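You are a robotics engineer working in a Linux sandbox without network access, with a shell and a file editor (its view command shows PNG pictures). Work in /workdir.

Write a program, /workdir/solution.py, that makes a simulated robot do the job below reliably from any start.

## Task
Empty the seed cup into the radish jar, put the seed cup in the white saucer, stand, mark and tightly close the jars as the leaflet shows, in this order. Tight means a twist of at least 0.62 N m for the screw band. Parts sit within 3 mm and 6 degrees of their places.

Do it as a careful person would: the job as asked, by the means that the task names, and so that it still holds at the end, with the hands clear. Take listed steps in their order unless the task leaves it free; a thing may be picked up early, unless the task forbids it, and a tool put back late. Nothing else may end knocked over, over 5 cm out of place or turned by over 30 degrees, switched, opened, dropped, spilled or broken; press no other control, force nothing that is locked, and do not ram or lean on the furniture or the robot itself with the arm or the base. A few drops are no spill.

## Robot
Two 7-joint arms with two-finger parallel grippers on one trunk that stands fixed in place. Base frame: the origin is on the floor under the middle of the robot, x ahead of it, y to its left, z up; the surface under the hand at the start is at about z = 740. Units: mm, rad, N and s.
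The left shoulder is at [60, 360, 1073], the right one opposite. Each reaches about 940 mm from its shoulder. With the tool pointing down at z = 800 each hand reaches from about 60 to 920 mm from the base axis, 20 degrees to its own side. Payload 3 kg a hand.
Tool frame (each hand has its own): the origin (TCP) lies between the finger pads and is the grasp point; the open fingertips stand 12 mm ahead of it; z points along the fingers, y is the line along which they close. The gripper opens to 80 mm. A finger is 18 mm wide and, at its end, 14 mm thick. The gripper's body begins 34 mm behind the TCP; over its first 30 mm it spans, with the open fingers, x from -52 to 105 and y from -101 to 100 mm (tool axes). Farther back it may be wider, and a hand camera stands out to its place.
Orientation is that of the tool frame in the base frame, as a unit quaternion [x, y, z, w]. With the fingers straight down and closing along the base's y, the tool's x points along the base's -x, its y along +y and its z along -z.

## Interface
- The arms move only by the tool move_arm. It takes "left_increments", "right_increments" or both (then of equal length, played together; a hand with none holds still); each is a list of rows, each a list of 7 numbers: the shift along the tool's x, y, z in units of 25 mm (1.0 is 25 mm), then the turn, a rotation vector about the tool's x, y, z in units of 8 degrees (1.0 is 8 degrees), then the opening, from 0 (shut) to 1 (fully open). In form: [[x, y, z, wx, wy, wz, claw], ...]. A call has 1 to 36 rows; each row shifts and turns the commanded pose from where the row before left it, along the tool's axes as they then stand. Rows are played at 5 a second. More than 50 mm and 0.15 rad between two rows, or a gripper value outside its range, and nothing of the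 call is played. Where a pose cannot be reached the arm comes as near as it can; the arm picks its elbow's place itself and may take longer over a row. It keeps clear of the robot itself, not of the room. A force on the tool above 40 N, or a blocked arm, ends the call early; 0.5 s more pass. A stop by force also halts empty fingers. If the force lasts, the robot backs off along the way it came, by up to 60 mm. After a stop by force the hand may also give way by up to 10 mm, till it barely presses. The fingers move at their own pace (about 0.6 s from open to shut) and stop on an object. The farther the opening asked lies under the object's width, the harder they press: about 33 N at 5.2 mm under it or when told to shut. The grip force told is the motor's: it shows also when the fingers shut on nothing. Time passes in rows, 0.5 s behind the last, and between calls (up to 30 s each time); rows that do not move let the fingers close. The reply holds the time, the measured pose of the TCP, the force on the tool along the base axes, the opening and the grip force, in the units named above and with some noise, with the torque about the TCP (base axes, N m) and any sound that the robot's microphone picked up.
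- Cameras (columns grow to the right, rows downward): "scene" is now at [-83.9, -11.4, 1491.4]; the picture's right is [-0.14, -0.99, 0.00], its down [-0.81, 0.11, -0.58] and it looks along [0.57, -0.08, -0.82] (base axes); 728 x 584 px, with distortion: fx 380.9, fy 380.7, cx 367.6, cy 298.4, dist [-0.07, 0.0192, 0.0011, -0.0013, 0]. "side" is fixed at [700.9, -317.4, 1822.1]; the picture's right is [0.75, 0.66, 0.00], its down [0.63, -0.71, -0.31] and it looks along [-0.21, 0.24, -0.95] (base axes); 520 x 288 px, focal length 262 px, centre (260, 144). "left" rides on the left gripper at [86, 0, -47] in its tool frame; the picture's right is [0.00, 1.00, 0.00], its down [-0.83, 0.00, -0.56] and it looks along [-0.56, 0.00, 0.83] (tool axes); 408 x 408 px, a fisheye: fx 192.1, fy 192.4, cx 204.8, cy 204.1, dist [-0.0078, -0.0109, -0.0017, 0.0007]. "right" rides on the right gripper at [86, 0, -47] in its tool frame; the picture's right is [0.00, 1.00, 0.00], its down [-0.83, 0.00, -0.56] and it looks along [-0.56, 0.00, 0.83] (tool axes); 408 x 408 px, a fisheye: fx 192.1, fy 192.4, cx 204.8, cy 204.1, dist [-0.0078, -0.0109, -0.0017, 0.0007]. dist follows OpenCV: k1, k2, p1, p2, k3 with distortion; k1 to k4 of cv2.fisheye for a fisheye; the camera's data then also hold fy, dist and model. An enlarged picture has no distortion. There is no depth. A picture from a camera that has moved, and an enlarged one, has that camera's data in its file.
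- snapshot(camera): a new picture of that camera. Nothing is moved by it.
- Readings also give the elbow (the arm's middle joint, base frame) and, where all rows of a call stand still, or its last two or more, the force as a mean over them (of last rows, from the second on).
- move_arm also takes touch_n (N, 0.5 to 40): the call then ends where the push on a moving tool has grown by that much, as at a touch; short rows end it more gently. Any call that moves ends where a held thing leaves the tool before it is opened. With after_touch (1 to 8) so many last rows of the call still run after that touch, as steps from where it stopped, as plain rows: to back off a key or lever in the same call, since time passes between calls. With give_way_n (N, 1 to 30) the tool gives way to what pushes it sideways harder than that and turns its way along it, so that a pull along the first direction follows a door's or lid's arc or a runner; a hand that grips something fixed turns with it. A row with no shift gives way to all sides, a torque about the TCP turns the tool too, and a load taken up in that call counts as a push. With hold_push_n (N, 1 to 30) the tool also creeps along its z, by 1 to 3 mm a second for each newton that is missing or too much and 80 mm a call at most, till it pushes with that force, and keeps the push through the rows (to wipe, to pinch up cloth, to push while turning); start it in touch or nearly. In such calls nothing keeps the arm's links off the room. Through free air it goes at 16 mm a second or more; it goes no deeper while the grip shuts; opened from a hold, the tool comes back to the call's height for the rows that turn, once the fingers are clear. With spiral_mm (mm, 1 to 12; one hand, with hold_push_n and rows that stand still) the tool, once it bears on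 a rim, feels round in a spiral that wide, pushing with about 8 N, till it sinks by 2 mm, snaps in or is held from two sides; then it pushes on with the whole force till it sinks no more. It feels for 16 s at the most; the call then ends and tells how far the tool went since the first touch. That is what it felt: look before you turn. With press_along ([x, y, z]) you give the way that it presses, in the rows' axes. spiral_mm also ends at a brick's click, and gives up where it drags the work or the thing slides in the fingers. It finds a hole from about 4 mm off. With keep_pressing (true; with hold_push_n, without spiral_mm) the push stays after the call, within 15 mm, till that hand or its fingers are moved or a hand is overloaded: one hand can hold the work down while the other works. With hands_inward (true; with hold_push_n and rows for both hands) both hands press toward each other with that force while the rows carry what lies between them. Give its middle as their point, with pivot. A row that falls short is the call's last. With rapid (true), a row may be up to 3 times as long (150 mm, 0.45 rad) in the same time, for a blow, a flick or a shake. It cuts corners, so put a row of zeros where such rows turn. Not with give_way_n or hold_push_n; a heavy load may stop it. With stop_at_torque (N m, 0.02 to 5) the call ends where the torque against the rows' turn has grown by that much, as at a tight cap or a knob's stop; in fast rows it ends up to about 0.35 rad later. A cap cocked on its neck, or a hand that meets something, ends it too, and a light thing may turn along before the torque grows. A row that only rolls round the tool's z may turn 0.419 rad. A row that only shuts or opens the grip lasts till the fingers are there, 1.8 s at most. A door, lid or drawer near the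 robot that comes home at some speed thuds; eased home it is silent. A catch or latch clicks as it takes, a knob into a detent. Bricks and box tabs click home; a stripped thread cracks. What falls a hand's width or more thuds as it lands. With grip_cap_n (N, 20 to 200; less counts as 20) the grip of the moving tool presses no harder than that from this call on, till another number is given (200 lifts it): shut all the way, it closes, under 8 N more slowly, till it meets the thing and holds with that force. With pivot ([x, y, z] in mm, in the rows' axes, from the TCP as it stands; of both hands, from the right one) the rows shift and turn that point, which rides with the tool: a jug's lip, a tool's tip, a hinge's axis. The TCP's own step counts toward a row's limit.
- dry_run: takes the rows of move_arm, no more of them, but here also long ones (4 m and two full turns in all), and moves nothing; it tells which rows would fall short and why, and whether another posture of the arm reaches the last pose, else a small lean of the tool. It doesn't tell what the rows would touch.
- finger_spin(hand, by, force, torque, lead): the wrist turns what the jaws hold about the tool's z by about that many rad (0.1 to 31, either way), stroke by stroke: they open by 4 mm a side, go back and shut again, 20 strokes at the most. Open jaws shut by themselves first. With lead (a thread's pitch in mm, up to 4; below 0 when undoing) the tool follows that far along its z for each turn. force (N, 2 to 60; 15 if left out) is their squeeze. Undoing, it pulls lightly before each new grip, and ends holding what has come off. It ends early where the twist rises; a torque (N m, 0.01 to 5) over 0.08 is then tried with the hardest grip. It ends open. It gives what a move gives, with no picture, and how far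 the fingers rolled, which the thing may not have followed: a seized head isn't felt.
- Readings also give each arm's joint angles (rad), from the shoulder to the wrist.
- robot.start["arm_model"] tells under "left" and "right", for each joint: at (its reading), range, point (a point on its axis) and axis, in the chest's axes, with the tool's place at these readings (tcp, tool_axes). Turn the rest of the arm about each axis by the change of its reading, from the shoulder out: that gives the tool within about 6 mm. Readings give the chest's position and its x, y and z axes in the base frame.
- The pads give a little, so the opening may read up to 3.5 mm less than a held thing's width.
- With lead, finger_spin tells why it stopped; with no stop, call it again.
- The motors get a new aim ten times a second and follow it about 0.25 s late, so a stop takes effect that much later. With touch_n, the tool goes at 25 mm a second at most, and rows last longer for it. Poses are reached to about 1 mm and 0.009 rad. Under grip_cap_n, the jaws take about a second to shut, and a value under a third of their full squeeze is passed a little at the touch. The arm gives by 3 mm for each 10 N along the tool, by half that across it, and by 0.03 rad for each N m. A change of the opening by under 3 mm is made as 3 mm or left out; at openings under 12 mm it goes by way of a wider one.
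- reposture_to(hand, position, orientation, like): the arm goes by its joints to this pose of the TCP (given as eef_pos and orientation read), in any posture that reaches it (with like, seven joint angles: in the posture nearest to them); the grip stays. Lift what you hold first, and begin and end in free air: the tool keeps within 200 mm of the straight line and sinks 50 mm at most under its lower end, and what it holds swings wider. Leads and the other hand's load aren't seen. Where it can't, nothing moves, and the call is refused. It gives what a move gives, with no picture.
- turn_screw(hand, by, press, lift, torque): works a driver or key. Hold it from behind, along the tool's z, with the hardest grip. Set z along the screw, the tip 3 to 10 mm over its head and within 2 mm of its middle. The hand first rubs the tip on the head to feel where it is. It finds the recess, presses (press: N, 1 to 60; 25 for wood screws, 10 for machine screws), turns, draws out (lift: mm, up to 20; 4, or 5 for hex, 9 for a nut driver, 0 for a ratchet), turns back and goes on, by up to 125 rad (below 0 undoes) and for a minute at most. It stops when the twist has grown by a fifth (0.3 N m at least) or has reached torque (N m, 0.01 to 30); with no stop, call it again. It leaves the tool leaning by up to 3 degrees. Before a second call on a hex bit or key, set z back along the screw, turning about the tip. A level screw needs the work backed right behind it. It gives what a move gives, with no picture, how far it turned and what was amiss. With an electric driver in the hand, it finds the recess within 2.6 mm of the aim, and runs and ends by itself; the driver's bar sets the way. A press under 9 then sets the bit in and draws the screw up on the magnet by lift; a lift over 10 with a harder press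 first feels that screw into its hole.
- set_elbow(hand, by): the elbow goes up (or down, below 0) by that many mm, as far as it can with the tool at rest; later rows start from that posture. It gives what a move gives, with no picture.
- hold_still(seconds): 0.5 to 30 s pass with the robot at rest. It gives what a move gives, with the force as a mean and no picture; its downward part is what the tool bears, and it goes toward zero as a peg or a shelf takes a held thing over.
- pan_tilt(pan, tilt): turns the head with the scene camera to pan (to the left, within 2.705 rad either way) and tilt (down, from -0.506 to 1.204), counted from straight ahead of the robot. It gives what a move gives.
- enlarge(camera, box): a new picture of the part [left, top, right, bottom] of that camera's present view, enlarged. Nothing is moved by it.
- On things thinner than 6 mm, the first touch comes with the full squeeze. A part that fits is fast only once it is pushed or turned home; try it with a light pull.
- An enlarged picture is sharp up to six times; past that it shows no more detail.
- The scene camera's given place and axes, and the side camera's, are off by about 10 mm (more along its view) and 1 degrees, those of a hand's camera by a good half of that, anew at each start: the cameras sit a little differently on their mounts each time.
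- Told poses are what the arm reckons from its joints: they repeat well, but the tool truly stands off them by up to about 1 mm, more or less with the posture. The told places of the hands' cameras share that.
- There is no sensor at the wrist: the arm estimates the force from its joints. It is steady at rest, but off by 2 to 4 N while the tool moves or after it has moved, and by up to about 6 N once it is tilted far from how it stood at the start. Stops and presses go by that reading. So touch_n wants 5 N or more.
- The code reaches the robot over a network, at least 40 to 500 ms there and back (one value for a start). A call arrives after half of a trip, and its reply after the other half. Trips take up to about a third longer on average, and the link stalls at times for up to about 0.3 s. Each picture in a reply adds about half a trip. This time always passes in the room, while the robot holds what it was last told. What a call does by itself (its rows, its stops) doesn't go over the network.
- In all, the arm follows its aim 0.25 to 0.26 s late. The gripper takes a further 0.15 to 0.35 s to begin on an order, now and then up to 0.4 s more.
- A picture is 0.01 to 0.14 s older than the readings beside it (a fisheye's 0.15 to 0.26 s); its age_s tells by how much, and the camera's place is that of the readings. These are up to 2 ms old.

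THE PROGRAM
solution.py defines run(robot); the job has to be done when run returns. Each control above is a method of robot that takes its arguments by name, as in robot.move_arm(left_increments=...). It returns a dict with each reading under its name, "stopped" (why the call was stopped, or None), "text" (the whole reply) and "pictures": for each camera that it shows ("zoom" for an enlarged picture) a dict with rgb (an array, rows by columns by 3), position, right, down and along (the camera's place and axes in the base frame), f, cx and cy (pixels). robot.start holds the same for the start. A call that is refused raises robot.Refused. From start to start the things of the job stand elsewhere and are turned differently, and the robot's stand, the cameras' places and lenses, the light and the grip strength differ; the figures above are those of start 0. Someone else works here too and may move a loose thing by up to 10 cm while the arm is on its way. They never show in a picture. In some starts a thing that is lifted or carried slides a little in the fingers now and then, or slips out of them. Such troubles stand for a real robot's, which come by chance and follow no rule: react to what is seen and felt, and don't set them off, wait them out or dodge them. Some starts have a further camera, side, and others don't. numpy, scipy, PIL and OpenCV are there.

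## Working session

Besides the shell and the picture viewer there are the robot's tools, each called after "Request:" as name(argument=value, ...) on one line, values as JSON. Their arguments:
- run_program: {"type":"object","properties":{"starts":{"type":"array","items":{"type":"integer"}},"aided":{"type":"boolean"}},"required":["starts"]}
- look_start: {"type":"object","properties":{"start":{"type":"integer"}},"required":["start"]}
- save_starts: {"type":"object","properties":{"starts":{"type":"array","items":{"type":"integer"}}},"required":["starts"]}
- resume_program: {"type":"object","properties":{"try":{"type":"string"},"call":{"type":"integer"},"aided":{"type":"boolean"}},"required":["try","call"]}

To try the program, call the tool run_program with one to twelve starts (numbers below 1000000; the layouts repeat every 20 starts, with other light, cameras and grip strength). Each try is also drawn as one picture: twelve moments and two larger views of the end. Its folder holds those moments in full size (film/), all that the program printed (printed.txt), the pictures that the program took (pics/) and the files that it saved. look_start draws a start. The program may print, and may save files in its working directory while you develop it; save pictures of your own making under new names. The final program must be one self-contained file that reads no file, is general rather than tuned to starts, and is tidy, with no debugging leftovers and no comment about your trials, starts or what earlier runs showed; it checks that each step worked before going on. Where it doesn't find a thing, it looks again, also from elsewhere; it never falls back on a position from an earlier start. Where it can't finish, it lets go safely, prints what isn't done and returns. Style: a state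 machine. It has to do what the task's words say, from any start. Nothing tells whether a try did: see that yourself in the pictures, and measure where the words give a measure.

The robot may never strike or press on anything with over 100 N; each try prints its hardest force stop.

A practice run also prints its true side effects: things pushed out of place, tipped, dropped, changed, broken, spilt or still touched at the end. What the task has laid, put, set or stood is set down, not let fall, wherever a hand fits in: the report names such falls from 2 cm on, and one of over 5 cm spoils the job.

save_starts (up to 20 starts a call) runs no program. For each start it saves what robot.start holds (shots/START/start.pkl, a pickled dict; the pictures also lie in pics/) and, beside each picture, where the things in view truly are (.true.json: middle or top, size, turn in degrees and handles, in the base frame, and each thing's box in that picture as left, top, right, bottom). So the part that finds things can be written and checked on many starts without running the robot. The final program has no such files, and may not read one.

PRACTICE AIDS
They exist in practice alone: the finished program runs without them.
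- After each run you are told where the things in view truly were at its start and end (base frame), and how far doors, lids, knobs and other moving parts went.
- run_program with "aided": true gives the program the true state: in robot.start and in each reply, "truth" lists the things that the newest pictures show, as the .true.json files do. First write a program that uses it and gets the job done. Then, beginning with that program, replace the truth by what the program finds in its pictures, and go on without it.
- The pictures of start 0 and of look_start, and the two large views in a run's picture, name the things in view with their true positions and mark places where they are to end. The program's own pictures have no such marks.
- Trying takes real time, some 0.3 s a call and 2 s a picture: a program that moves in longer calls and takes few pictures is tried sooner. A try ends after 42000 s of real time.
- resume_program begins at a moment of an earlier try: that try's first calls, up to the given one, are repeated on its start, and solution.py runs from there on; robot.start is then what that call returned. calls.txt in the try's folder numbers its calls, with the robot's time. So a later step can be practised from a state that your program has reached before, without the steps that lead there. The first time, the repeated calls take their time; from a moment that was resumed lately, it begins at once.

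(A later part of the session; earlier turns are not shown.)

```bash
cd /workdir; cat src/60_scene.py src/70_work.py
```

```text
# ---------------------------------------------------------------- what stands where

LOOK = 195.0  # height of a hand's camera over what it measures
TOP_VIEW = {"jar": joined(map(ring, (24.9, 24.9, 20.9))), "label": ring(29.2), "cup": joined(map(ring, (20, 18.3))),
            "saucer": ring(46.6), "screen": ring(24.5), "band": joined(map(ring, (28, 19.65))),
            "well": ring(WELL_RADIUS), "marker": box(2, 21.8), "slot": SLOT_VIEW}
TOP_VIEW["closed jar"] = TOP_VIEW["band"]
LEAST_SCORE = {"jar": 0.7, "closed jar": 0.7, "cup": 1.1, "saucer": 1.3, "screen": 1.5, "band": 1.5, "marker": 1.3,
               "jar board": 1.0, "band board": 1.0, "leaflet": 0.7, "stand": 1.4}


class Scene:
    """Keeps track of the things, by the head's camera and by the hands' cameras."""

    def __init__(self, robot):
        self.robot = robot
        self.head, self.pairs, self.known = None, [], []
        self.boards = [Thing("jar board"), Thing("band board")]
        self.leaflet, self.stand, self.saucer, self.cup = map(Thing, ("leaflet", "stand", "saucer", "cup"))
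        self.jars, self.markers = ({seed: Thing(kind, seed=seed) for seed in SEEDS} for kind in ("jar", "marker"))
        self.screens, self.bands = ({seed: Thing(kind) for seed in SEEDS} for kind in ("screen", "band"))
        self.fixtures = [*self.boards, self.leaflet]
        self.parts = [thing for group in (self.jars, self.markers, self.screens, self.bands) for thing in group.values()]

    def loose(self):
        """The things that are not at their last places yet."""
        return [thing for thing in (self.stand, self.saucer, self.cup, *self.parts) if not thing.placed]

    def pile(self, xy):
        """The round things that stand at a place, one on the other."""
        return [thing for thing in self.known if thing.kind in RADIUS and np.linalg.norm(thing.xy - xy) < 12]

    def blocks(self, *without):
        return SURROUNDINGS + [block for thing in self.known if thing not in without for block in thing.blocks()]

    def ground(self, xy, thing):
        """The heights on which a thing would stand at these places."""
        on_board = np.any([(abs(board.own(xy)) < BOARD_HALF).all(-1) for board in self.boards], axis=0)
        on_stand = (abs(self.stand.own(xy)) < STAND_HALF).all(-1)
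        in_well = np.any([np.linalg.norm(xy - self.stand.well(seed), axis=-1) < 20 for seed in SEEDS], axis=0)
        fits = thing.kind in ("jar", "closed jar", "cup")
        return np.select([in_well & fits, on_stand, on_board], [WELL_FLOOR, STAND_TOP, BOARD_FLOOR], TABLE)[()]

    def close(self, seed):
        """A jar with its screen and its band counts as one thing from now on."""
        jar = self.jars[seed]
        jar.kind, jar.xy = "closed jar", self.bands[seed].xy
        self.known = [thing for thing in self.known if thing not in (self.screens[seed], self.bands[seed])]

    def free(self, points, *without):
        """How far places lie from all that stands up from the table and the boards, and from the table's edge."""
        edge = min(board.xy[0] for board in self.boards) - BOARD_HALF[0] - 12
        blocks = [block for block in self.blocks(*without) if block[-1] > BOARD_FLOOR]
        return np.minimum(room(lifted(points, TABLE), blocks), points[..., 0] - edge)

    def free_places(self, thing):
        """Level places for a thing on the left half of the table, the near and open ones first."""
        spots = lattice(np.arange(460, 790, 20.0), np.arange(-40, 461, 20.0), [0])[:, :2]
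        spots = spots[self.free(spots, thing) > RADIUS[thing.kind] + 20]
        tall = [other.xy for other in (self.cup, *self.jars.values()) if other is not thing]
        apart = np.linalg.norm(spots[:, None] - tall, axis=2).min(1)
        return spots[np.argsort(np.linalg.norm(spots - thing.xy, axis=1) - 2 * np.minimum(apart, 170) - np.minimum(spots[:, 1], 200))]

    def head_views(self):
        if self.head is None:
            self.robot.pan_tilt(pan=0.0, tilt=0.8)
            self.head = self.robot.snapshot(camera="scene")["pictures"]["scene"]
        whole, views = View(self.head), []
        for side in (1, -1):
            corners = np.array([(x, side * y, z) for y in (-40, 570) for x, z in ((390, TABLE), (990, TABLE), (880, 870))])
            pixels = whole.project(corners)
            frame = np.clip([pixels.min(0), pixels.max(0)], 0, self.head["rgb"].shape[1::-1])
            reply = self.robot.enlarge(camera="scene", box=[int(v) for v in frame.ravel()])
            views.append(View(reply["pictures"]["zoom"]))
        return views

    def bias(self, xy):
        """The head camera's error at a place, and how unsure that is, from what the hands have measured."""
        def kernel(a, b):
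            return 15.0 ** 2 + 0.015 ** 2 * (a - [650, 0]) @ (b - [650, 0]).T

        xy = np.atleast_2d(xy)
        if not self.pairs:
            return np.zeros(2), 16.0
        seen, true = np.array(self.pairs).transpose(1, 0, 2)
        weights = np.linalg.solve(kernel(seen, seen) + 2.5 ** 2 * np.eye(len(seen)), kernel(seen, xy))[:, 0]
        return weights @ (true - seen), float(np.sqrt(kernel(xy, xy)[0, 0] - weights @ kernel(seen, xy)[:, 0]))

    def doubt(self, thing):
        """How unsure a thing's place is."""
        if thing.seen is not None:
            return self.bias(thing.seen)[1]
        return 0.0 if thing.measured else 6.0

    def note(self, thing, seen, turn, by_head):
        """Takes over a surveyed place, unless a hand's camera has told it better."""
        xy = seen + self.bias(seen)[0] if by_head else seen
        if thing not in self.known:
            self.known.append(thing)
        elif thing.measured and np.linalg.norm(xy - thing.xy) < 12 and abs(wrap(turn - thing.turn)) < 5:
            return
        thing.xy, thing.turn, thing.seen, thing.measured = xy, turn, seen if by_head else None, False

    def correct(self, thing, xy):
        """Takes over a measured place, and learns the head camera's error from it."""
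        if thing.seen is not None and np.linalg.norm(xy - thing.xy) < 8 + 2.5 * self.doubt(thing):
            self.pairs.append((thing.seen, xy))
        thing.xy, thing.seen, thing.measured = xy, None, True
        for other in self.known:
            if other.seen is not None:
                other.xy = other.seen + self.bias(other.seen)[0]

    def search(self, chart, places, thing, others):
        """The score, place and turn of the best match for a thing, away from the others."""
        if thing in self.boards:
            return chart.board(1 if thing.kind == "jar board" else -1)
        if thing is self.leaflet:
            return chart.leaflet()
        if thing is self.stand:
            return chart.stand()
        if thing.kind == "marker":
            on_rack = (abs(self.boards[1].own(places) - [100, 0]) < [25, 110]).all(-1)
            return *chart.peak(chart.scores("marker", BOARD_FLOOR, thing.seed) * on_rack), self.boards[1].turn
        back, aside = np.moveaxis(self.leaflet.own(places), -1, 0)
        allowed = ((back < 0) | (abs(aside) > 260)) & (abs(places[..., 1]) < 570)
        if thing.kind not in ("screen", "band"):
            allowed &= places[..., 1] > -150
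        for other in others:
            allowed &= np.linalg.norm(places - other.xy, axis=-1) > 38
        feet = self.ground(places, thing)
        scores = sum(chart.scores(thing.kind, foot, thing.seed) * (feet == foot) for foot in np.unique(feet))
        return *chart.peak(scores * allowed), 0.0

    def survey(self, views, things, by_head):
        """Looks for these things in the views, and gives those that it has not found."""
        chart, missing = Survey(views), list(things)
        places = chart.xy + by_head * self.bias((650, 0))[0]
        for thing in things:
            others = [other for other in self.known if other.kind in RADIUS and other not in missing
                      and (thing, other) != (self.cup, self.saucer)]
            score, xy, turn = self.search(chart, places, thing, others)
            if score > LEAST_SCORE[thing.kind]:
                self.note(thing, xy, float(turn), by_head)
                missing.remove(thing)
                if thing.kind in (*RADIUS, "marker"):
                    thing.foot = self.ground(thing.xy, thing)
        return missing

# ---------------------------------------------------------------- looking, taking and putting

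# For each kind: the TCP's height over its foot, the gap when it is held, the opening round it, the grip's limit.
# A band is gripped by its upper part, as a fingertip can catch at its lower edge.
GRIP = {"cup": (24, 38.5, 54, 20), "jar": (102.5, 48.3, 66, 200), "closed jar": (111.5, 55.5, 69, 200),
        "stand": (27, 26.5, 42, 200), "screen": (18.5, 47.5, 62, 20), "band": (18, 55.5, 69, 200),
        "marker": (40, 44, 58, 20)}
HEIGHT_DOUBT = {"cup": 4.0, "saucer": 4.0, "jar": 8.0, "closed jar": 3.0, "screen": 3.0, "band": 2.0, "marker": 9.0}
SPARE = 11.0  # how much the fingers open to let go
SLIDE = 16.0  # how far a load may have slid down in the fingers
PROBES = 20  # how often a load is lowered in search of its seat
CLEAR_SCORE, SURE_SCORE = 0.35, 0.55  # the least score of an outline seen aslant, and from straight above


def next_probe(landings, yaw, play):
    """The likeliest offset of a seat with this play, after these landings (x, y, whether half way in).

    A load sits least surely across the fingers. Old landings tell less, as the seat may have moved.
    """
    steps = np.arange(-7, 7.1, 0.25)
    own = lattice(steps, steps, [0])[:, :2]
    spots = own @ heading(np.array([yaw, yaw + 90]))
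    odds = (1 + (own[:, 0] / 2.4) ** 2 + (own[:, 1] / 1.8) ** 2) ** -2
    for age, (x, y, half_in) in enumerate(reversed(landings)):
        apart, trust = np.linalg.norm(spots - (x, y), axis=1) / play, 0.95 ** (1 + age)
        odds *= 1 - trust * np.exp(-apart ** 4)
        if half_in:
            odds *= 1 - trust + trust * np.exp(-(apart / 1.8) ** 4)
    return spots[np.argmax(odds)]


class Worker:
    """Both hands and what they know of the scene."""

    def __init__(self, robot):
        self.robot = robot
        self.left, self.right = self.hands = Hand(robot, "left"), Hand(robot, "right")
        self.scene = Scene(robot)

    # ------------------------------------------------------------ moving about

    def options(self, hand, *goals, cost=0.0, without=(), opening=None, after=None, height=None, margin=5.0):
        """Ways to some of the goals, best first; after = (way, joints) plans on from another way's end."""
        start, joints = (after[0][-1], after[1]) if after else (hand.goal, hand.joints)
        ways = routes(start, *goals, height=height or CARRY + max(hand.hang - 12, 0))
        shape = hand_shape(opening or (hand.width + SPARE if hand.held else hand.opening))
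        return rank_ways(hand.arm, joints, ways, cost, shape, self.scene.blocks(hand.held, *without), margin)

    def plan(self, hand, what, search, *arguments, **options):
        """The best way that a search finds: from where the hand is, or else by way of its home."""
        for way, _ in search(hand, *arguments, **options):
            return way
        for posture in (ELBOW_UP, ELBOW_OUT):
            for way, _ in search(hand, *arguments, after=([hand.home], posture), **options):
                self.park(hand, posture)
                return way
        raise Trouble(f"the {hand.name} hand has no free way to {what}")

    def travel(self, hand, corners):
        other = self.right if hand is self.left else self.left
        if other.goal[1] * other.side < 300:
            self.park(other)
        hand.go(*corners, **({"step": 30, "turn": 7} if hand.held else {"step": 48, "turn": 8.3}))

    def approach(self, hand, way):
        """Follows a way to its last pose but one, going down with care."""
        self.travel(hand, way[1:-2])
        hand.go(way[-2], step=5, touch_n=10)
        hand.trim(way[-2])

    @staticmethod
    def park(hand, posture=None):
        if np.abs(hand.goal - hand.home).max() > 1:
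            hand.go(*routes(hand.goal, hand.home, height=1000)[0, 1:], step=30 if hand.held else 48, turn=8.3)
        if posture is not None and np.abs(hand.joints - posture).max() > 0.1:
            hand.reposture(hand.home, posture)

    def park_both(self):
        for hand in sorted(self.hands, key=lambda hand: -hand.goal[2]):
            self.park(hand, None if hand.held else ELBOW_UP)

    # ------------------------------------------------------------ looking

    def look_round(self):
        """Finds the loose things with the head's camera, and with the hands' cameras where that fails."""
        scene = self.scene
        self.park_both()
        things = [thing for thing in scene.fixtures + scene.loose() if thing not in (self.left.held, self.right.held)]
        missing = scene.survey(scene.head_views(), things, by_head=True)
        missing = [thing for thing in missing if thing not in scene.fixtures or thing not in scene.known]
        if missing:
            missing = scene.survey([view for hand in self.hands for view in self.overlook(hand)], missing, by_head=False)
        unknown = [str(thing) for thing in missing if thing not in scene.known]
        if unknown:
            raise Trouble("not in sight: " + ", ".join(unknown))

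    def overlook(self, hand):
        """Pictures of the hand's half of the table."""
        if hand.held:
            return []
        hand.go(pose((450, 270 * hand.side), 1100, 0), step=48)
        hand.rest(2)
        views = [hand.look(lattice([x - 145, x + 145], hand.side * (y + np.array([-160, 160])), [TABLE, TABLE + 70]))
                 for x in (530, 800) for y in (130, 420)]
        self.park(hand)
        return views

    def hover(self, hand, xy, z, prefer=None):
        """Takes the hand's camera straight over a place."""
        height = max(z + LOOK + hand.lens_at[2], CARRY + max(hand.hang - 12, 0))
        goals = pose(xy - (tool_axes(hand.yaws, 0) @ hand.lens_at)[:, :2], height, hand.yaws)
        cost = 0.0 if prefer is None else abs(hand.yaws - prefer) / 60
        self.travel(hand, self.plan(hand, "a view", self.options, goals, cost=cost)[1:])
        hand.rest(2)

    def sight(self, hand, kind, xy, z, turn=None, within=8.0):
        """Score, place, turn and height of an outline near a place, as seen from where the hand is."""
        outline = TOP_VIEW[kind]
        span = np.abs(outline[0]).max() + within + 4
        view = hand.look_at(xy, z, span)
        chart = Closeup(view.without_shading() if kind == "marker" else view, xy, span)
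        score, xy, turn, scale = chart.fit(z, outline, turn, within)
        top = view.at + (lifted(xy, z) - view.at) / scale
        return score, top[:2], turn, top[2]

    def measure(self, hand, kind, xy, z, turn=None, prefer=None, within=20.0):
        """Place, turn and height of an outline that should be near a place, as seen from straight above."""
        for _ in range(3):
            self.hover(hand, xy, z, prefer)
            score, xy, turn, height = self.sight(hand, kind, xy, z, turn, within)
            if score < {"marker": CLEAR_SCORE, "slot": 0.5}.get(kind, SURE_SCORE):
                break
            if np.linalg.norm(xy - (hand.at + hand.axes @ hand.lens_at)[:2]) < 7:
                return xy, turn, height
            within, prefer = 8.0, hand.goal[3]
        raise Trouble(f"no {kind} is seen where it was")

    def locate(self, hand, thing, prefer=None):
        """Measures a thing's place, and tells whether it stands as high as was thought."""
        turn = thing.turn if thing.kind == "marker" else None
        within = 18 + 2 * self.scene.doubt(thing)
        try:
            xy, turn, height = self.measure(hand, thing.kind, thing.xy, thing.top, turn, prefer, within)
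        except Trouble:
            thing.placed = False
            raise
        thing.turn = turn or 0.0
        self.scene.correct(thing, xy)
        if abs(height - thing.top) < HEIGHT_DOUBT[thing.kind]:
            return True
        thing.foot = max(height - HEIGHT[thing.kind], self.scene.ground(xy, thing))
        return False

    def confirm(self, hand, thing):
        """Makes sure that a round thing is still where it was measured, now that the hand is close."""
        kind, z = ("label", thing.foot + LABEL_TOP) if thing.kind == "jar" else (thing.kind, thing.top)
        score, xy, _, _ = self.sight(hand, kind, thing.xy, z)
        if score > CLEAR_SCORE and np.linalg.norm(xy - thing.xy) < 4:
            return
        close, before = hand.goal, thing.xy
        self.locate(hand, thing, close[3])
        if np.linalg.norm(thing.xy - before) > 2.5:
            raise Trouble(f"the {thing} has moved")
        self.approach(hand, routes(hand.goal, close, close, height=hand.goal[2])[0])

    def calibrate(self, hand):
        """Finds how the hand's camera sits on its mount, from views of one round thing."""
        things = [self.scene.saucer] if hand is self.left else list(self.scene.bands.values())
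        thing = min(things, key=lambda thing: np.linalg.norm(thing.xy - hand.home[:2]))
        hand.mount, sights, z = np.zeros(6), [], thing.top
        outline, xy, within = TOP_VIEW[thing.kind], thing.xy, 25 + 2 * self.scene.doubt(thing)
        radius = np.abs(outline[0]).max()
        for yaw, rise in ((-30, 100), (-30, 0), (150, 0), (150, 100)):
            yaw *= -hand.side
            goal = pose(xy + hand.lens_at[0] * heading(yaw), CARRY + 5 + rise, yaw)
            self.travel(hand, self.plan(hand, "a view", self.options, goal)[1:])
            hand.rest(2)
            view = hand.look_at(xy, z, radius + within + 4)
            score, found, _, scale = Closeup(view, xy, radius + within + 4).fit(z, outline, None, within)
            if score < SURE_SCORE:
                raise Trouble(f"the {thing} is not seen where it was")
            sights.append((view, view.project(lifted(found + scale * radius * heading(np.arange(0, 360, 90)), z))))
            if len(sights) == 1:
                xy, within = found, 30.0

        def errors(guess):
            misses = []
            for view, pixels in sights:
                points = view.corrected(guess[:6]).meet(pixels, z)
                middle = points.mean(0)
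                misses += [*(middle - guess[6:]) / 0.3, (np.linalg.norm(points - middle, axis=1).mean() - radius) / 0.1]
            return np.array([*misses, *guess[:3] / 5, *guess[3:6] / 0.6])

        solution = least_squares(errors, [0, 0, 0, 0, 0, 0, *xy])
        if np.abs(solution.fun[:-6]).max() > 5:
            raise Trouble(f"the views of the {thing} disagree")
        hand.mount = solution.x[:6]
        self.scene.correct(thing, solution.x[6:])

    # ------------------------------------------------------------ taking

    @staticmethod
    def check_gap(hand, width, what):
        if abs(hand.gap - width) > 3:
            raise Trouble(f"the {hand.name} fingers are {hand.gap:.0f} mm apart, not on the {what}")

    @staticmethod
    def postures(hand):
        """Yaws and leans for a grip from above."""
        return [grid.ravel() for grid in np.meshgrid(hand.yaws, [0.0, 20.0, -20.0])]

    def grasps(self, hand, thing, yaws, lean=0.0, xy=None, hang=None, **options):
        """Ways that bring the open fingers round a thing."""
        usual, _, opening, _ = GRIP[thing.kind]
        goals = pose(thing.xy if xy is None else xy, thing.foot + (hang or usual), yaws, lean)
        return self.options(hand, at_height(goals, thing.top + 22), goals, opening=opening,
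                            without=[thing, *self.scene.pile(thing.xy)], **options)

    def take(self, hand, thing, way):
        """Follows a way down to a thing, grips it and lifts it a little."""
        _, width, hand.opening, limit = GRIP[thing.kind]
        self.approach(hand, way)
        if thing.kind in RADIUS:
            self.confirm(hand, thing)
        if hand.move(way[-1], step=5, touch_n=8):
            raise Trouble(f"something is in the way of the fingers at the {thing}")
        hand.jaws(0, grip_cap_n=limit)
        hand.rest(2)
        self.check_gap(hand, width, thing)
        hand.held, hand.origin, hand.width, hand.hang = thing, way[-1], width, way[-1, 2] - thing.foot
        thing.placed = False
        hand.go(at_height(way[-1], way[-1, 2] + 15), step=5)
        self.check_gap(hand, width, thing)

    def fetch(self, hand, thing, yaws, lean=0.0, cost=0.0):
        """Measures a thing's place and takes it, unless the hand has it already."""
        if hand.held is thing:
            return
        if hand.strayed():
            self.park(hand, ELBOW_UP)
        for measured in (False, True):
            way = self.plan(hand, f"the {thing}", self.grasps, thing, yaws + thing.turn, lean, cost=cost + np.abs(lean) / 4)
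            if not measured:
                self.locate(hand, thing, way[-1, 3])
        self.take(hand, thing, way)

    # ------------------------------------------------------------ putting

    def seats(self, hand, xy, foot, yaws, lean=0.0, depth=SLIDE, hang=None, without=(), **options):
        """Ways that put the load's foot down at a place, the last part straight down over this depth."""
        goals = pose(xy, foot + (hang or hand.hang), yaws, lean)
        return self.options(hand, at_height(goals, goals[..., 2] + depth + 5), goals,
                            without=[*without, *self.scene.pile(xy)], **options)

    def lower(self, hand, way, slack=SLIDE, play=None):
        """Lowers the load to a way's end. Where it lands on the seat's edge, it is lifted and tried beside."""
        above, seat = way[-2:]
        aim, landings, drifts = np.zeros(2), [], []
        while True:
            self.check_gap(hand, hand.width, hand.held)
            hand.move(at_height(hand.goal, seat[2] - 7), step=1.2, touch_n=5.5)
            self.check_gap(hand, hand.width, hand.held)
            x, y, over = hand.at - seat[:3]
            if over < -5.5:
                raise Trouble(f"nothing bears the {hand.held}")
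            if over < slack:
                return
            landings.append((x, y, hand.at[2] < above[2] - 10))
            drifts.append((x, y) - aim)
            if not play or len(landings) == PROBES:
                raise Trouble(f"the {hand.held} stops {over:.0f} mm over its seat")
            aim = next_probe(landings, seat[3], play) - np.mean(drifts, axis=0)
            hand.go(at_height(hand.goal, above[2]), step=5)
            hand.trim(above + [*aim, 0, 0, 0])

    def carry(self, hand, xy, foot, yaws, slack=SLIDE, play=None, onto=None, **options):
        """Brings the load to rest at a place."""
        way = self.plan(hand, f"the {hand.held}'s place", self.seats, xy, foot, yaws, hand.origin[4], **options)
        self.approach(hand, way)
        if onto:
            self.confirm(hand, onto)
        self.lower(hand, way, slack, play)

    @staticmethod
    def let_go(hand, xy, foot):
        """Opens the fingers and draws them up from the load, which now rests at this place."""
        hand.jaws(hand.width + SPARE)
        hand.unload().rests_at(xy, foot)
        hand.go(at_height(hand.goal, hand.goal[2] + 30), step=15)

    def put_back(self, hand):
        """Returns the load to where it was taken."""
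        thing, origin = hand.held, hand.origin
        yaws = hand.yaws if thing.kind in RADIUS else origin[3]
        self.carry(hand, origin[:2], thing.foot, yaws, play=1.5, depth=WELL_DEPTH, margin=2.0,
                   cost=abs(yaws - origin[3]) / 30)
        self.let_go(hand, thing.xy, thing.foot)
```

```bash
cd /workdir; cat src/80_job.py
```

```text
# ---------------------------------------------------------------- the job

CUP_LEAN, MARKER_LEAN = -50.0, 34.0
# The cup's tilt, the height of its lip over the jar's rim, and how far the lip stays short of the jar's axis.
POUR = ((0, 46, 12), (22, 34, 11), (45, 22, 10), (62, 14, 10), (80, 8, 9), (105, 7, 7), (130, 6, 5))
SAUCER_FLOOR = 4.0
JAR_TOP = WELL_FLOOR + HEIGHT["jar"]
SCREEN_FOOT, BAND_LOOSE, BAND_HOME = JAR_TOP - 6, JAR_TOP - 5, JAR_TOP - 11
STROKE = 250.0  # how far the wrist turns a band in one go
STATION = pose((620, 0), 1085, 105)  # where one hand holds a jar's band while the other holds its body
READY = pose((670, 400), 1100, -75)  # from where that other hand comes
TIGHT, SURELY_TIGHT, AMPLY_TIGHT = 0.62, 0.75, 0.9  # N m
TRIES = 5


def marker_yaw(holder):
    """The yaw at which the right hand faces a marker, or the stand's slots."""
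    return wrap(holder.turn - 60) + 60


class Job(Worker):
    """A state machine: each state does one step and checks it; after trouble it looks round and tries again."""

    def __init__(self, robot):
        super().__init__(robot)
        self.band_offset = np.zeros(2)  # by how much the bands' seats lie beside their measured places

        def each(*steps):
            return [(name.format(seed), partial(action, seed)) for seed in SEEDS for name, action in steps]

        self.states = [("find the things", self.look_round),
                       ("set up the left camera", partial(self.calibrate, self.left)),
                       ("empty the seed cup into the radish jar", self.empty_cup),
                       ("put the seed cup in the saucer", self.set_cup),
                       ("set up the right camera", partial(self.calibrate, self.right)),
                       ("bring the stand within reach", self.ready_stand),
                       *each(("stand the {} jar", self.stand_jar)),
                       *each(("put a screen on the {} jar", self.fit_screen)),
                       *each(("put a band on the {} jar", self.fit_band)),
                       *each(("mark the {} jar", self.mark_jar)),
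                       *each(("tighten the {} jar", self.tighten), ("stand the {} jar back", self.stand_jar)),
                       *each(("check the {} marker", self.mark_jar)),
                       ("check the seed cup", self.set_cup),
                       ("take the hands away", self.park_both)]

    def run(self):
        state, failures = 0, 0
        while state < len(self.states) and failures < TRIES:
            name, action = self.states[state]
            try:
                if failures:
                    self.free_hands()
                    self.look_round()
                action()
                state, failures = state + 1, 0
            except (Trouble, self.robot.Refused) as trouble:
                print(f"Trying to {name}: {trouble}")
                failures += 1
        if failures:
            self.give_up()
            print("Not done: " + "; ".join(name for name, _ in self.states[state:]))
        else:
            print("Done.")

    def sits(self, hand, thing):
        """Whether a thing has been put in its place and is seen to stand there."""
        return thing.placed and self.locate(hand, thing)

    def leave(self, hand, xy, foot):
        """Lets go of the load at its last place, and checks that it sits there."""
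        thing = hand.held
        thing.placed = True
        self.let_go(hand, xy, foot)
        if not self.sits(hand, thing):
            raise Trouble(f"the {thing} does not sit right")

    # ------------------------------------------------------------ making room

    def shift(self, thing, helps):
        """Moves a jar or the cup to a free place at which the test holds; tells whether there is one."""
        hand, before = self.left, (thing.xy, thing.foot)
        if hand.held is not thing and not first(self.grasps(hand, thing, *self.postures(hand))):
            return False
        for xy in self.scene.free_places(thing):
            foot = self.scene.ground(xy, thing)
            thing.xy, thing.foot = xy, foot
            good = helps()
            thing.xy, thing.foot = before
            if good:
                self.fetch(hand, thing, *self.postures(hand))
                self.carry(hand, xy, foot, hand.yaws)
                self.let_go(hand, xy, foot)
                return True
        return False

    def clear_round(self, thing):
        """Moves the nearest jar away from a thing."""
        def distance(jar):
            return np.linalg.norm(jar.xy - thing.xy)

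        for jar in sorted(self.scene.jars.values(), key=distance):
            if jar is not thing and not jar.placed and distance(jar) < 170 and self.shift(jar, lambda: distance(jar) > 190):
                return
        raise Trouble(f"there is no way to make room at the {thing}")

    # ------------------------------------------------------------ the seed cup

    def pours(self, hand, **options):
        """Ways that tip the cup over the radish jar, with its lip close over the mouth.

        While the cup is still nearly upright the hand may swing round it, to stay within reach.
        """
        jar, goals = self.scene.jars["radish"], []
        last, swings = (grid.ravel() for grid in np.meshgrid(hand.yaws, [0, 45, -45, 90, -90]))
        for tip, over, before in POUR:
            yaws = last + swings * max(1 - tip / 45, 0)
            lip = RADIUS["cup"] * heading(-tip) + (HEIGHT["cup"] - GRIP["cup"][0]) * heading(90 - tip)
            goals.append(pose(jar.xy + (before + lip[0]) * heading(yaws), jar.top + over - lip[1], yaws, CUP_LEAN + tip))
        return self.options(hand, *goals, without=[jar, self.scene.cup], opening=GRIP["cup"][1], height=CARRY + 15,
                            cost=abs(swings) / 90, **options)

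    def cup_pick(self, to_pour=True):
        """A way to grip the cup from the side, from which it can then be poured."""
        hand = self.left
        for pick in islice(self.grasps(hand, self.scene.cup, hand.yaws, CUP_LEAN), 3):
            if not to_pour or first(self.pours(hand, after=pick)):
                return pick
        return None

    def take_cup(self):
        hand, cup, jar = self.left, self.scene.cup, self.scene.jars["radish"]
        for _ in range(4):
            if self.cup_pick():
                self.locate(hand, jar)
                self.locate(hand, cup)
                self.look_round()
                for thing in (jar, cup):
                    if not thing.measured:
                        self.locate(hand, thing)
            pick = self.cup_pick()
            if pick:
                return self.take(hand, cup, pick[0])
            if self.cup_pick(to_pour=False):
                self.shift(jar, self.cup_pick) or self.clear_round(jar)
            else:
                self.shift(cup, partial(self.cup_pick, to_pour=False)) or self.clear_round(cup)
        raise Trouble("there is no room to take the cup for pouring")

    def seed_left(self, hand):
        """The share of the upright cup's floor that shows dark specks."""
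        middle, foot = hand.at[:2], hand.at[2] - hand.hang
        chart = Closeup(hand.look_at(middle, foot + HEIGHT["cup"], 30), middle, 20, 0.25)
        red = cv2.GaussianBlur(chart.layer(foot + 2)[..., 0], (0, 0), 1.0)
        specks = cv2.morphologyEx(red, cv2.MORPH_BLACKHAT, np.ones((13, 13), np.uint8))
        return np.mean(specks[chart.near(middle, 12)] > 0.3)

    def check_cup(self, hand):
        """Makes sure that the cup's rim is where the grip should hold it."""
        rim = hand.at[2] - hand.hang + HEIGHT["cup"]
        score, xy, _, height = self.sight(hand, "cup", hand.at[:2], rim)
        if score < CLEAR_SCORE or np.linalg.norm(xy - hand.at[:2]) > 4.5 or abs(height - rim) > HEIGHT_DOUBT["cup"]:
            raise Trouble("the cup has slid in the fingers")

    def empty_cup(self):
        hand, jar = self.left, self.scene.jars["radish"]
        if hand.held is not self.scene.cup:
            self.take_cup()
        way = self.plan(hand, "pour", self.pours)
        hand.go(*way[1:4], step=20, turn=5)
        hand.rest(2)
        score, xy, _, _ = self.sight(hand, "jar", jar.xy, jar.top)
        if score < CLEAR_SCORE / 2 or np.linalg.norm(xy - jar.xy) > 5:
            raise Trouble("the radish jar is not under the cup")
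        for _ in range(3):
            self.check_cup(hand)
            hand.go(*way[4:6], turn=5)
            hand.go(*way[6:], turn=1.5)
            hand.rest(8)
            hand.go(*way[-2:2:-1], turn=7)
            hand.rest(2)
            if self.seed_left(hand) < 0.03:
                return
        raise Trouble("seed is left in the cup")

    def cup_in_saucer(self):
        hand, saucer, cup = self.left, self.scene.saucer, self.scene.cup
        if not self.sits(hand, cup):
            return False
        score, middle, _, _ = self.sight(hand, "saucer", cup.xy, saucer.top, within=15.0)
        return score > CLEAR_SCORE and np.linalg.norm(cup.xy - middle) < 2.3

    def set_cup(self):
        hand, saucer, cup = self.left, self.scene.saucer, self.scene.cup
        if self.cup_in_saucer():
            return

        def reachable(lean):
            return first(self.seats(hand, saucer.xy, saucer.foot + SAUCER_FLOOR, hand.yaws, lean, hang=GRIP["cup"][0],
                                    without=[cup], opening=GRIP["cup"][1] + SPARE))

        def from_above():
            return first(self.grasps(hand, cup, hand.yaws))

        if not hand.held and not from_above():
            self.fetch(hand, cup, hand.yaws, CUP_LEAN)
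        if hand.held and not reachable(hand.origin[4]):
            self.shift(cup, from_above)
        while not hand.held and not reachable(0.0):
            self.clear_round(saucer)
        self.fetch(hand, cup, hand.yaws)
        self.locate(hand, saucer)
        self.carry(hand, saucer.xy, saucer.foot + SAUCER_FLOOR, hand.yaws, onto=saucer)
        cup.placed = saucer.placed = True
        self.let_go(hand, saucer.xy, saucer.foot + SAUCER_FLOOR)
        if not self.cup_in_saucer():
            raise Trouble("the cup is not in the middle of the saucer")

    # ------------------------------------------------------------ the stand and the jars

    def locate_stand(self, hand):
        """Measures the stand's place, and makes sure on which side of the wells its slots are."""
        stand = self.scene.stand
        self.hover(hand, stand.xy, STAND_TOP + 100)
        view, within = hand.look_at(stand.xy, STAND_TOP, 160), 15 + 2 * self.scene.doubt(stand)
        fits = [Closeup(view, middle, 180, 0.8).fit(STAND_TOP, STAND_VIEW, turn, within)
                for middle, turn in ((stand.xy, stand.turn), (stand.spot(28, 0), stand.turn + 180))]
        score, xy, turn, _ = max(fits, key=lambda fit: fit[0])
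        if score < 0.5:
            raise Trouble("the stand is not seen where it was")
        stand.turn = wrap(turn)
        self.scene.correct(stand, xy)

    def workable(self, stand):
        """Whether both hands can do their work with the stand in this place and the jars in it."""
        scene, hand = self.scene, self.right
        wells = np.array([stand.well(seed) for seed in SEEDS])
        if max(arm.stretch(pose(wells, JAR_TOP, 0)).max() for arm in (self.left.arm, hand.arm)) > 692:
            return False
        blocks = scene.blocks(scene.stand, *scene.parts) + stand.blocks()
        spins = pose(wells[:, None], JAR_TOP - 8, np.arange(0, 360, 30))
        if hand_room(spins, hand_shape(70), blocks).min() < 12:
            return False
        blocks += [(*well, 0, 0, 0, RADIUS["jar"], BAND_HOME + HEIGHT["band"]) for well in wells]
        hang, _, opening, _ = GRIP["marker"]
        picks = np.array([pose(marker.xy, marker.foot + hang, marker.turn, MARKER_LEAN) for marker in scene.markers.values()])
        if hand_room(picks, hand_shape(opening + 16), blocks).min() < 8:
            return False
        ways = routes(hand.home, [pose(stand.slot(seed), WELL_FLOOR + hang, marker_yaw(stand), MARKER_LEAN) for seed in SEEDS])
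        return any(len(list(rank_ways(hand.arm, posture, ways, 0.0, hand_shape(opening), blocks, 7.0, 0.22))) == len(ways)
                   for posture in (ELBOW_UP, ELBOW_OUT))

    def stand_places(self):
        """Free places for the stand at which it can be worked on, the nearest first."""
        scene, stand = self.scene, self.scene.stand
        spots = lattice(np.arange(520, 760, 15.0), np.arange(-90, 106, 15.0), np.arange(-90, 91, 15.0))
        cost = np.linalg.norm(spots[:, :2] - stand.xy, axis=1) + abs(wrap(spots[:, 2] - stand.turn)) + abs(spots[:, 2]) / 2
        for x, y, turn in spots[np.argsort(cost)]:
            edge = laid(box(*STAND_HALF), (x, y), turn)[0][::8]
            if scene.free(np.vstack([edge, edge / 2 + (x / 2, y / 2)]), stand).min() > 14:
                place = Thing("stand", (x, y), turn)
                if self.workable(place):
                    yield place

    def stand_moves(self):
        """Hands, their ways to the web between two wells and on, and the places at which that leaves the stand."""
        stand = self.scene.stand
        hang, _, opening, _ = GRIP["stand"]
        for place in islice(self.stand_places(), 12):
            for hand, left in product(self.hands, (43, -43)):
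                for pick in self.grasps(hand, stand, stand.turn + np.arange(-360, 361, 180), xy=stand.spot(14, left)):
                    yaw = pick[0][-1, 3] + wrap(place.turn - stand.turn)
                    for way, _ in self.seats(hand, place.spot(14, left), TABLE, yaw, hang=hang, after=pick,
                                             without=[stand], opening=opening):
                        yield hand, pick[0], way, place

    def ready_stand(self):
        stand = self.scene.stand
        self.locate_stand(self.right if stand.xy[1] < -30 else self.left)
        if self.workable(stand):
            return
        self.look_round()
        for jar in sorted(self.scene.jars.values(), key=lambda jar: jar.xy[1]):
            if jar.xy[1] < 200 and not first(self.stand_places()):
                self.shift(jar, lambda: jar.xy[1] > 250)
        move = first(self.stand_moves())
        if not move:
            raise Trouble("there is no way to bring the stand within reach")
        hand, pick, way, place = move
        self.take(hand, stand, pick)
        self.approach(hand, way)
        self.lower(hand, way)
        stand.turn = place.turn
        self.let_go(hand, place.xy, TABLE)
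        self.locate_stand(hand)
        if np.linalg.norm(stand.xy - place.xy) > 6 or abs(stand.turn - place.turn) > 3:
            raise Trouble("the stand has not come to its place")

    def stand_jar(self, seed):
        stand, jar = self.scene.stand, self.scene.jars[seed]
        hand = self.left if jar.kind == "jar" else self.right
        jar.placed = not hand.held and jar.foot == WELL_FLOOR and np.linalg.norm(jar.xy - stand.well(seed)) < 20
        if self.sits(hand, jar):
            return
        if not stand.measured:
            self.ready_stand()
        self.fetch(hand, jar, *self.postures(hand))
        xy, _, _ = self.measure(hand, "well", stand.well(seed), STAND_TOP, within=12)
        self.carry(hand, xy, WELL_FLOOR, hand.yaws, play=1.8, depth=WELL_DEPTH)
        stand.placed = True
        self.leave(hand, xy, WELL_FLOOR)

    # ------------------------------------------------------------ screens, bands and markers

    def fit_screen(self, seed):
        hand, jar, screen = self.right, self.scene.jars[seed], self.scene.screens[seed]
        if self.sits(hand, screen):
            return
        self.fetch(hand, screen, hand.yaws)
        self.locate(hand, jar)
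        self.carry(hand, jar.xy, SCREEN_FOOT, hand.yaws, slack=4.0, play=1.2, depth=JAR_TOP - SCREEN_FOOT)
        self.leave(hand, jar.xy, SCREEN_FOOT)

    @staticmethod
    def stroke(hand, band):
        """Turns the gripped band on under a light push and winds the hand back; tells whether it has come down."""
        hand.roll(5, rate=1, hold_push_n=9)
        before = hand.at[2]
        hand.roll(STROKE - 5, hold_push_n=9)
        after = hand.at[2]
        band.foot = max(after + 0.5 - GRIP["band"][0], BAND_HOME)
        hand.jaws(GRIP["band"][2])
        hand.go(at_height(hand.goal, band.top + 27), step=15)
        hand.roll(-STROKE)
        return before - after > 0.8

    def fit_band(self, seed):
        """Sets a band on and turns it down its thread until the jar turns along."""
        hand, screen, band = self.right, self.scene.screens[seed], self.scene.bands[seed]
        wound = bearing(screen.xy - hand.arm.points[1, :2]) + 180
        if band.placed:
            self.locate(hand, band, wound)
            hand.opening = GRIP["band"][2]
            self.approach(hand, self.plan(hand, "the band", self.grasps, band, wound))
        else:
            self.fetch(hand, band, hand.yaws)
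            self.locate(hand, screen, wound)
            self.carry(hand, screen.xy + self.band_offset, BAND_LOOSE, wound, slack=3.0, play=1.0,
                       depth=screen.top - BAND_LOOSE)
            self.band_offset += 0.6 * (hand.at[:2] - screen.xy - self.band_offset)
            hand.unload().rests_at(hand.at[:2], BAND_LOOSE)
            band.placed = True
            self.stroke(hand, band)
        for _ in range(4):
            hand.trim(pose(band.xy, band.top + 22, wound))
            hand.go(pose(band.xy, band.foot + GRIP["band"][0], wound), step=5, touch_n=8)
            hand.jaws(0, grip_cap_n=200)
            self.check_gap(hand, GRIP["band"][1], band)
            if not self.stroke(hand, band):
                break
        band.foot = BAND_HOME
        if not self.locate(hand, band, wound):
            raise Trouble("the band is not down on the jar")
        self.scene.close(seed)

    def mark_jar(self, seed):
        hand, stand, marker = self.right, self.scene.stand, self.scene.markers[seed]
        if self.sits(hand, marker):
            return
        xy = marker.xy
        if np.linalg.norm(xy - stand.slot(seed)) > 20:
            xy, _, _ = self.measure(hand, "slot", stand.slot(seed), STAND_TOP, stand.turn, within=8)
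        self.fetch(hand, marker, np.array([0.0, 180.0]), MARKER_LEAN)
        self.carry(hand, xy, WELL_FLOOR, marker_yaw(stand), play=1.2, depth=WELL_DEPTH, margin=2.0)
        marker.turn = stand.turn
        self.leave(hand, xy, WELL_FLOOR)

    # ------------------------------------------------------------ tightening

    def twist(self):
        """Twists the band against the other hand's hold, and gives the greatest twist that both hands felt."""
        top, holder = self.right, self.left

        def felt():
            holder.read(top.reply)
            return (top.moment[2] - holder.moment[2]) / 2

        top.rest()
        slack, greatest = felt(), 0.0
        for _ in range(30):
            top.roll(2)
            greatest = max(greatest, felt() - slack)
            if greatest > AMPLY_TIGHT:
                break
        return greatest

    def hold_and_twist(self):
        """Holds the jar at the station with the left hand while the right one twists, with new grips if need be."""
        top, holder = self.right, self.left
        along = heading(STATION[3] + 180)
        hold = pose(STATION[:2] - 4 * along, STATION[2] - 88, STATION[3] - 180, 90)
        before = hold - [*(90 * along), 0, 0, 0]
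        holder.opening = 80
        holder.go(READY, before, step=48, turn=8.3)
        try:
            holder.trim(hold - [*(45 * along), 0, 0, 0])
            if holder.move(hold, step=5, touch_n=8):
                raise Trouble("something is in the way of the fingers at the jar")
            holder.jaws(0, grip_cap_n=200)
            holder.rest()
            self.check_gap(holder, 56.5, "jar")
            greatest = self.twist()
            for _ in range(4):
                if greatest > SURELY_TIGHT:
                    break
                top.jaws(GRIP["band"][2])
                top.trim(STATION)
                top.jaws(0)
                greatest = max(greatest, self.twist())
            return greatest
        finally:
            top.jaws(0)
            holder.jaws(80)
            holder.go(before, step=25)
            holder.go(READY, step=48, turn=8.3)

    def tighten(self, seed):
        """Lifts the jar by its band and twists that tight."""
        hand, jar = self.right, self.scene.jars[seed]
        self.fetch(hand, jar, hand.yaws, cost=abs(hand.yaws - STATION[3]) / 60)
        self.travel(hand, self.plan(hand, "the other hand", self.options, STATION)[1:])
        hand.trim(STATION)
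        self.check_gap(hand, hand.width, jar)
        twist = self.hold_and_twist()
        if twist < TIGHT:
            raise Trouble(f"the twist was only {twist:.2f} N m")
        print(f"The {seed} jar's band took {twist:.2f} N m.")

    # ------------------------------------------------------------ trouble

    def free_hands(self):
        """Forgets a load that is lost, puts back one that is held, and opens the fingers."""
        for hand in self.hands:
            hand.rest()
            if hand.held and abs(hand.gap - hand.width) > 3:
                hand.unload().measured = False
            if hand.held:
                self.put_back(hand)
            elif hand.opening == 0:
                hand.jaws(min(hand.gap + SPARE, 80))

    def set_down(self, hand):
        """Lowers a load where it came from till it touches, and lets go."""
        if hand.held:
            self.travel(hand, routes(hand.goal, hand.origin, height=CARRY + hand.hang)[0, 1:3])
            hand.move(at_height(hand.origin, hand.origin[2] - 10), step=4, touch_n=7)
            self.let_go(hand, hand.held.xy, hand.held.foot)

    def give_up(self):
        for action in (self.free_hands, *(partial(self.set_down, hand) for hand in self.hands), self.park_both):
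            try:
                action()
            except (Trouble, self.robot.Refused) as trouble:
                print(f"Trying to let go: {trouble}")


def run(robot):
    Job(robot).run()
```

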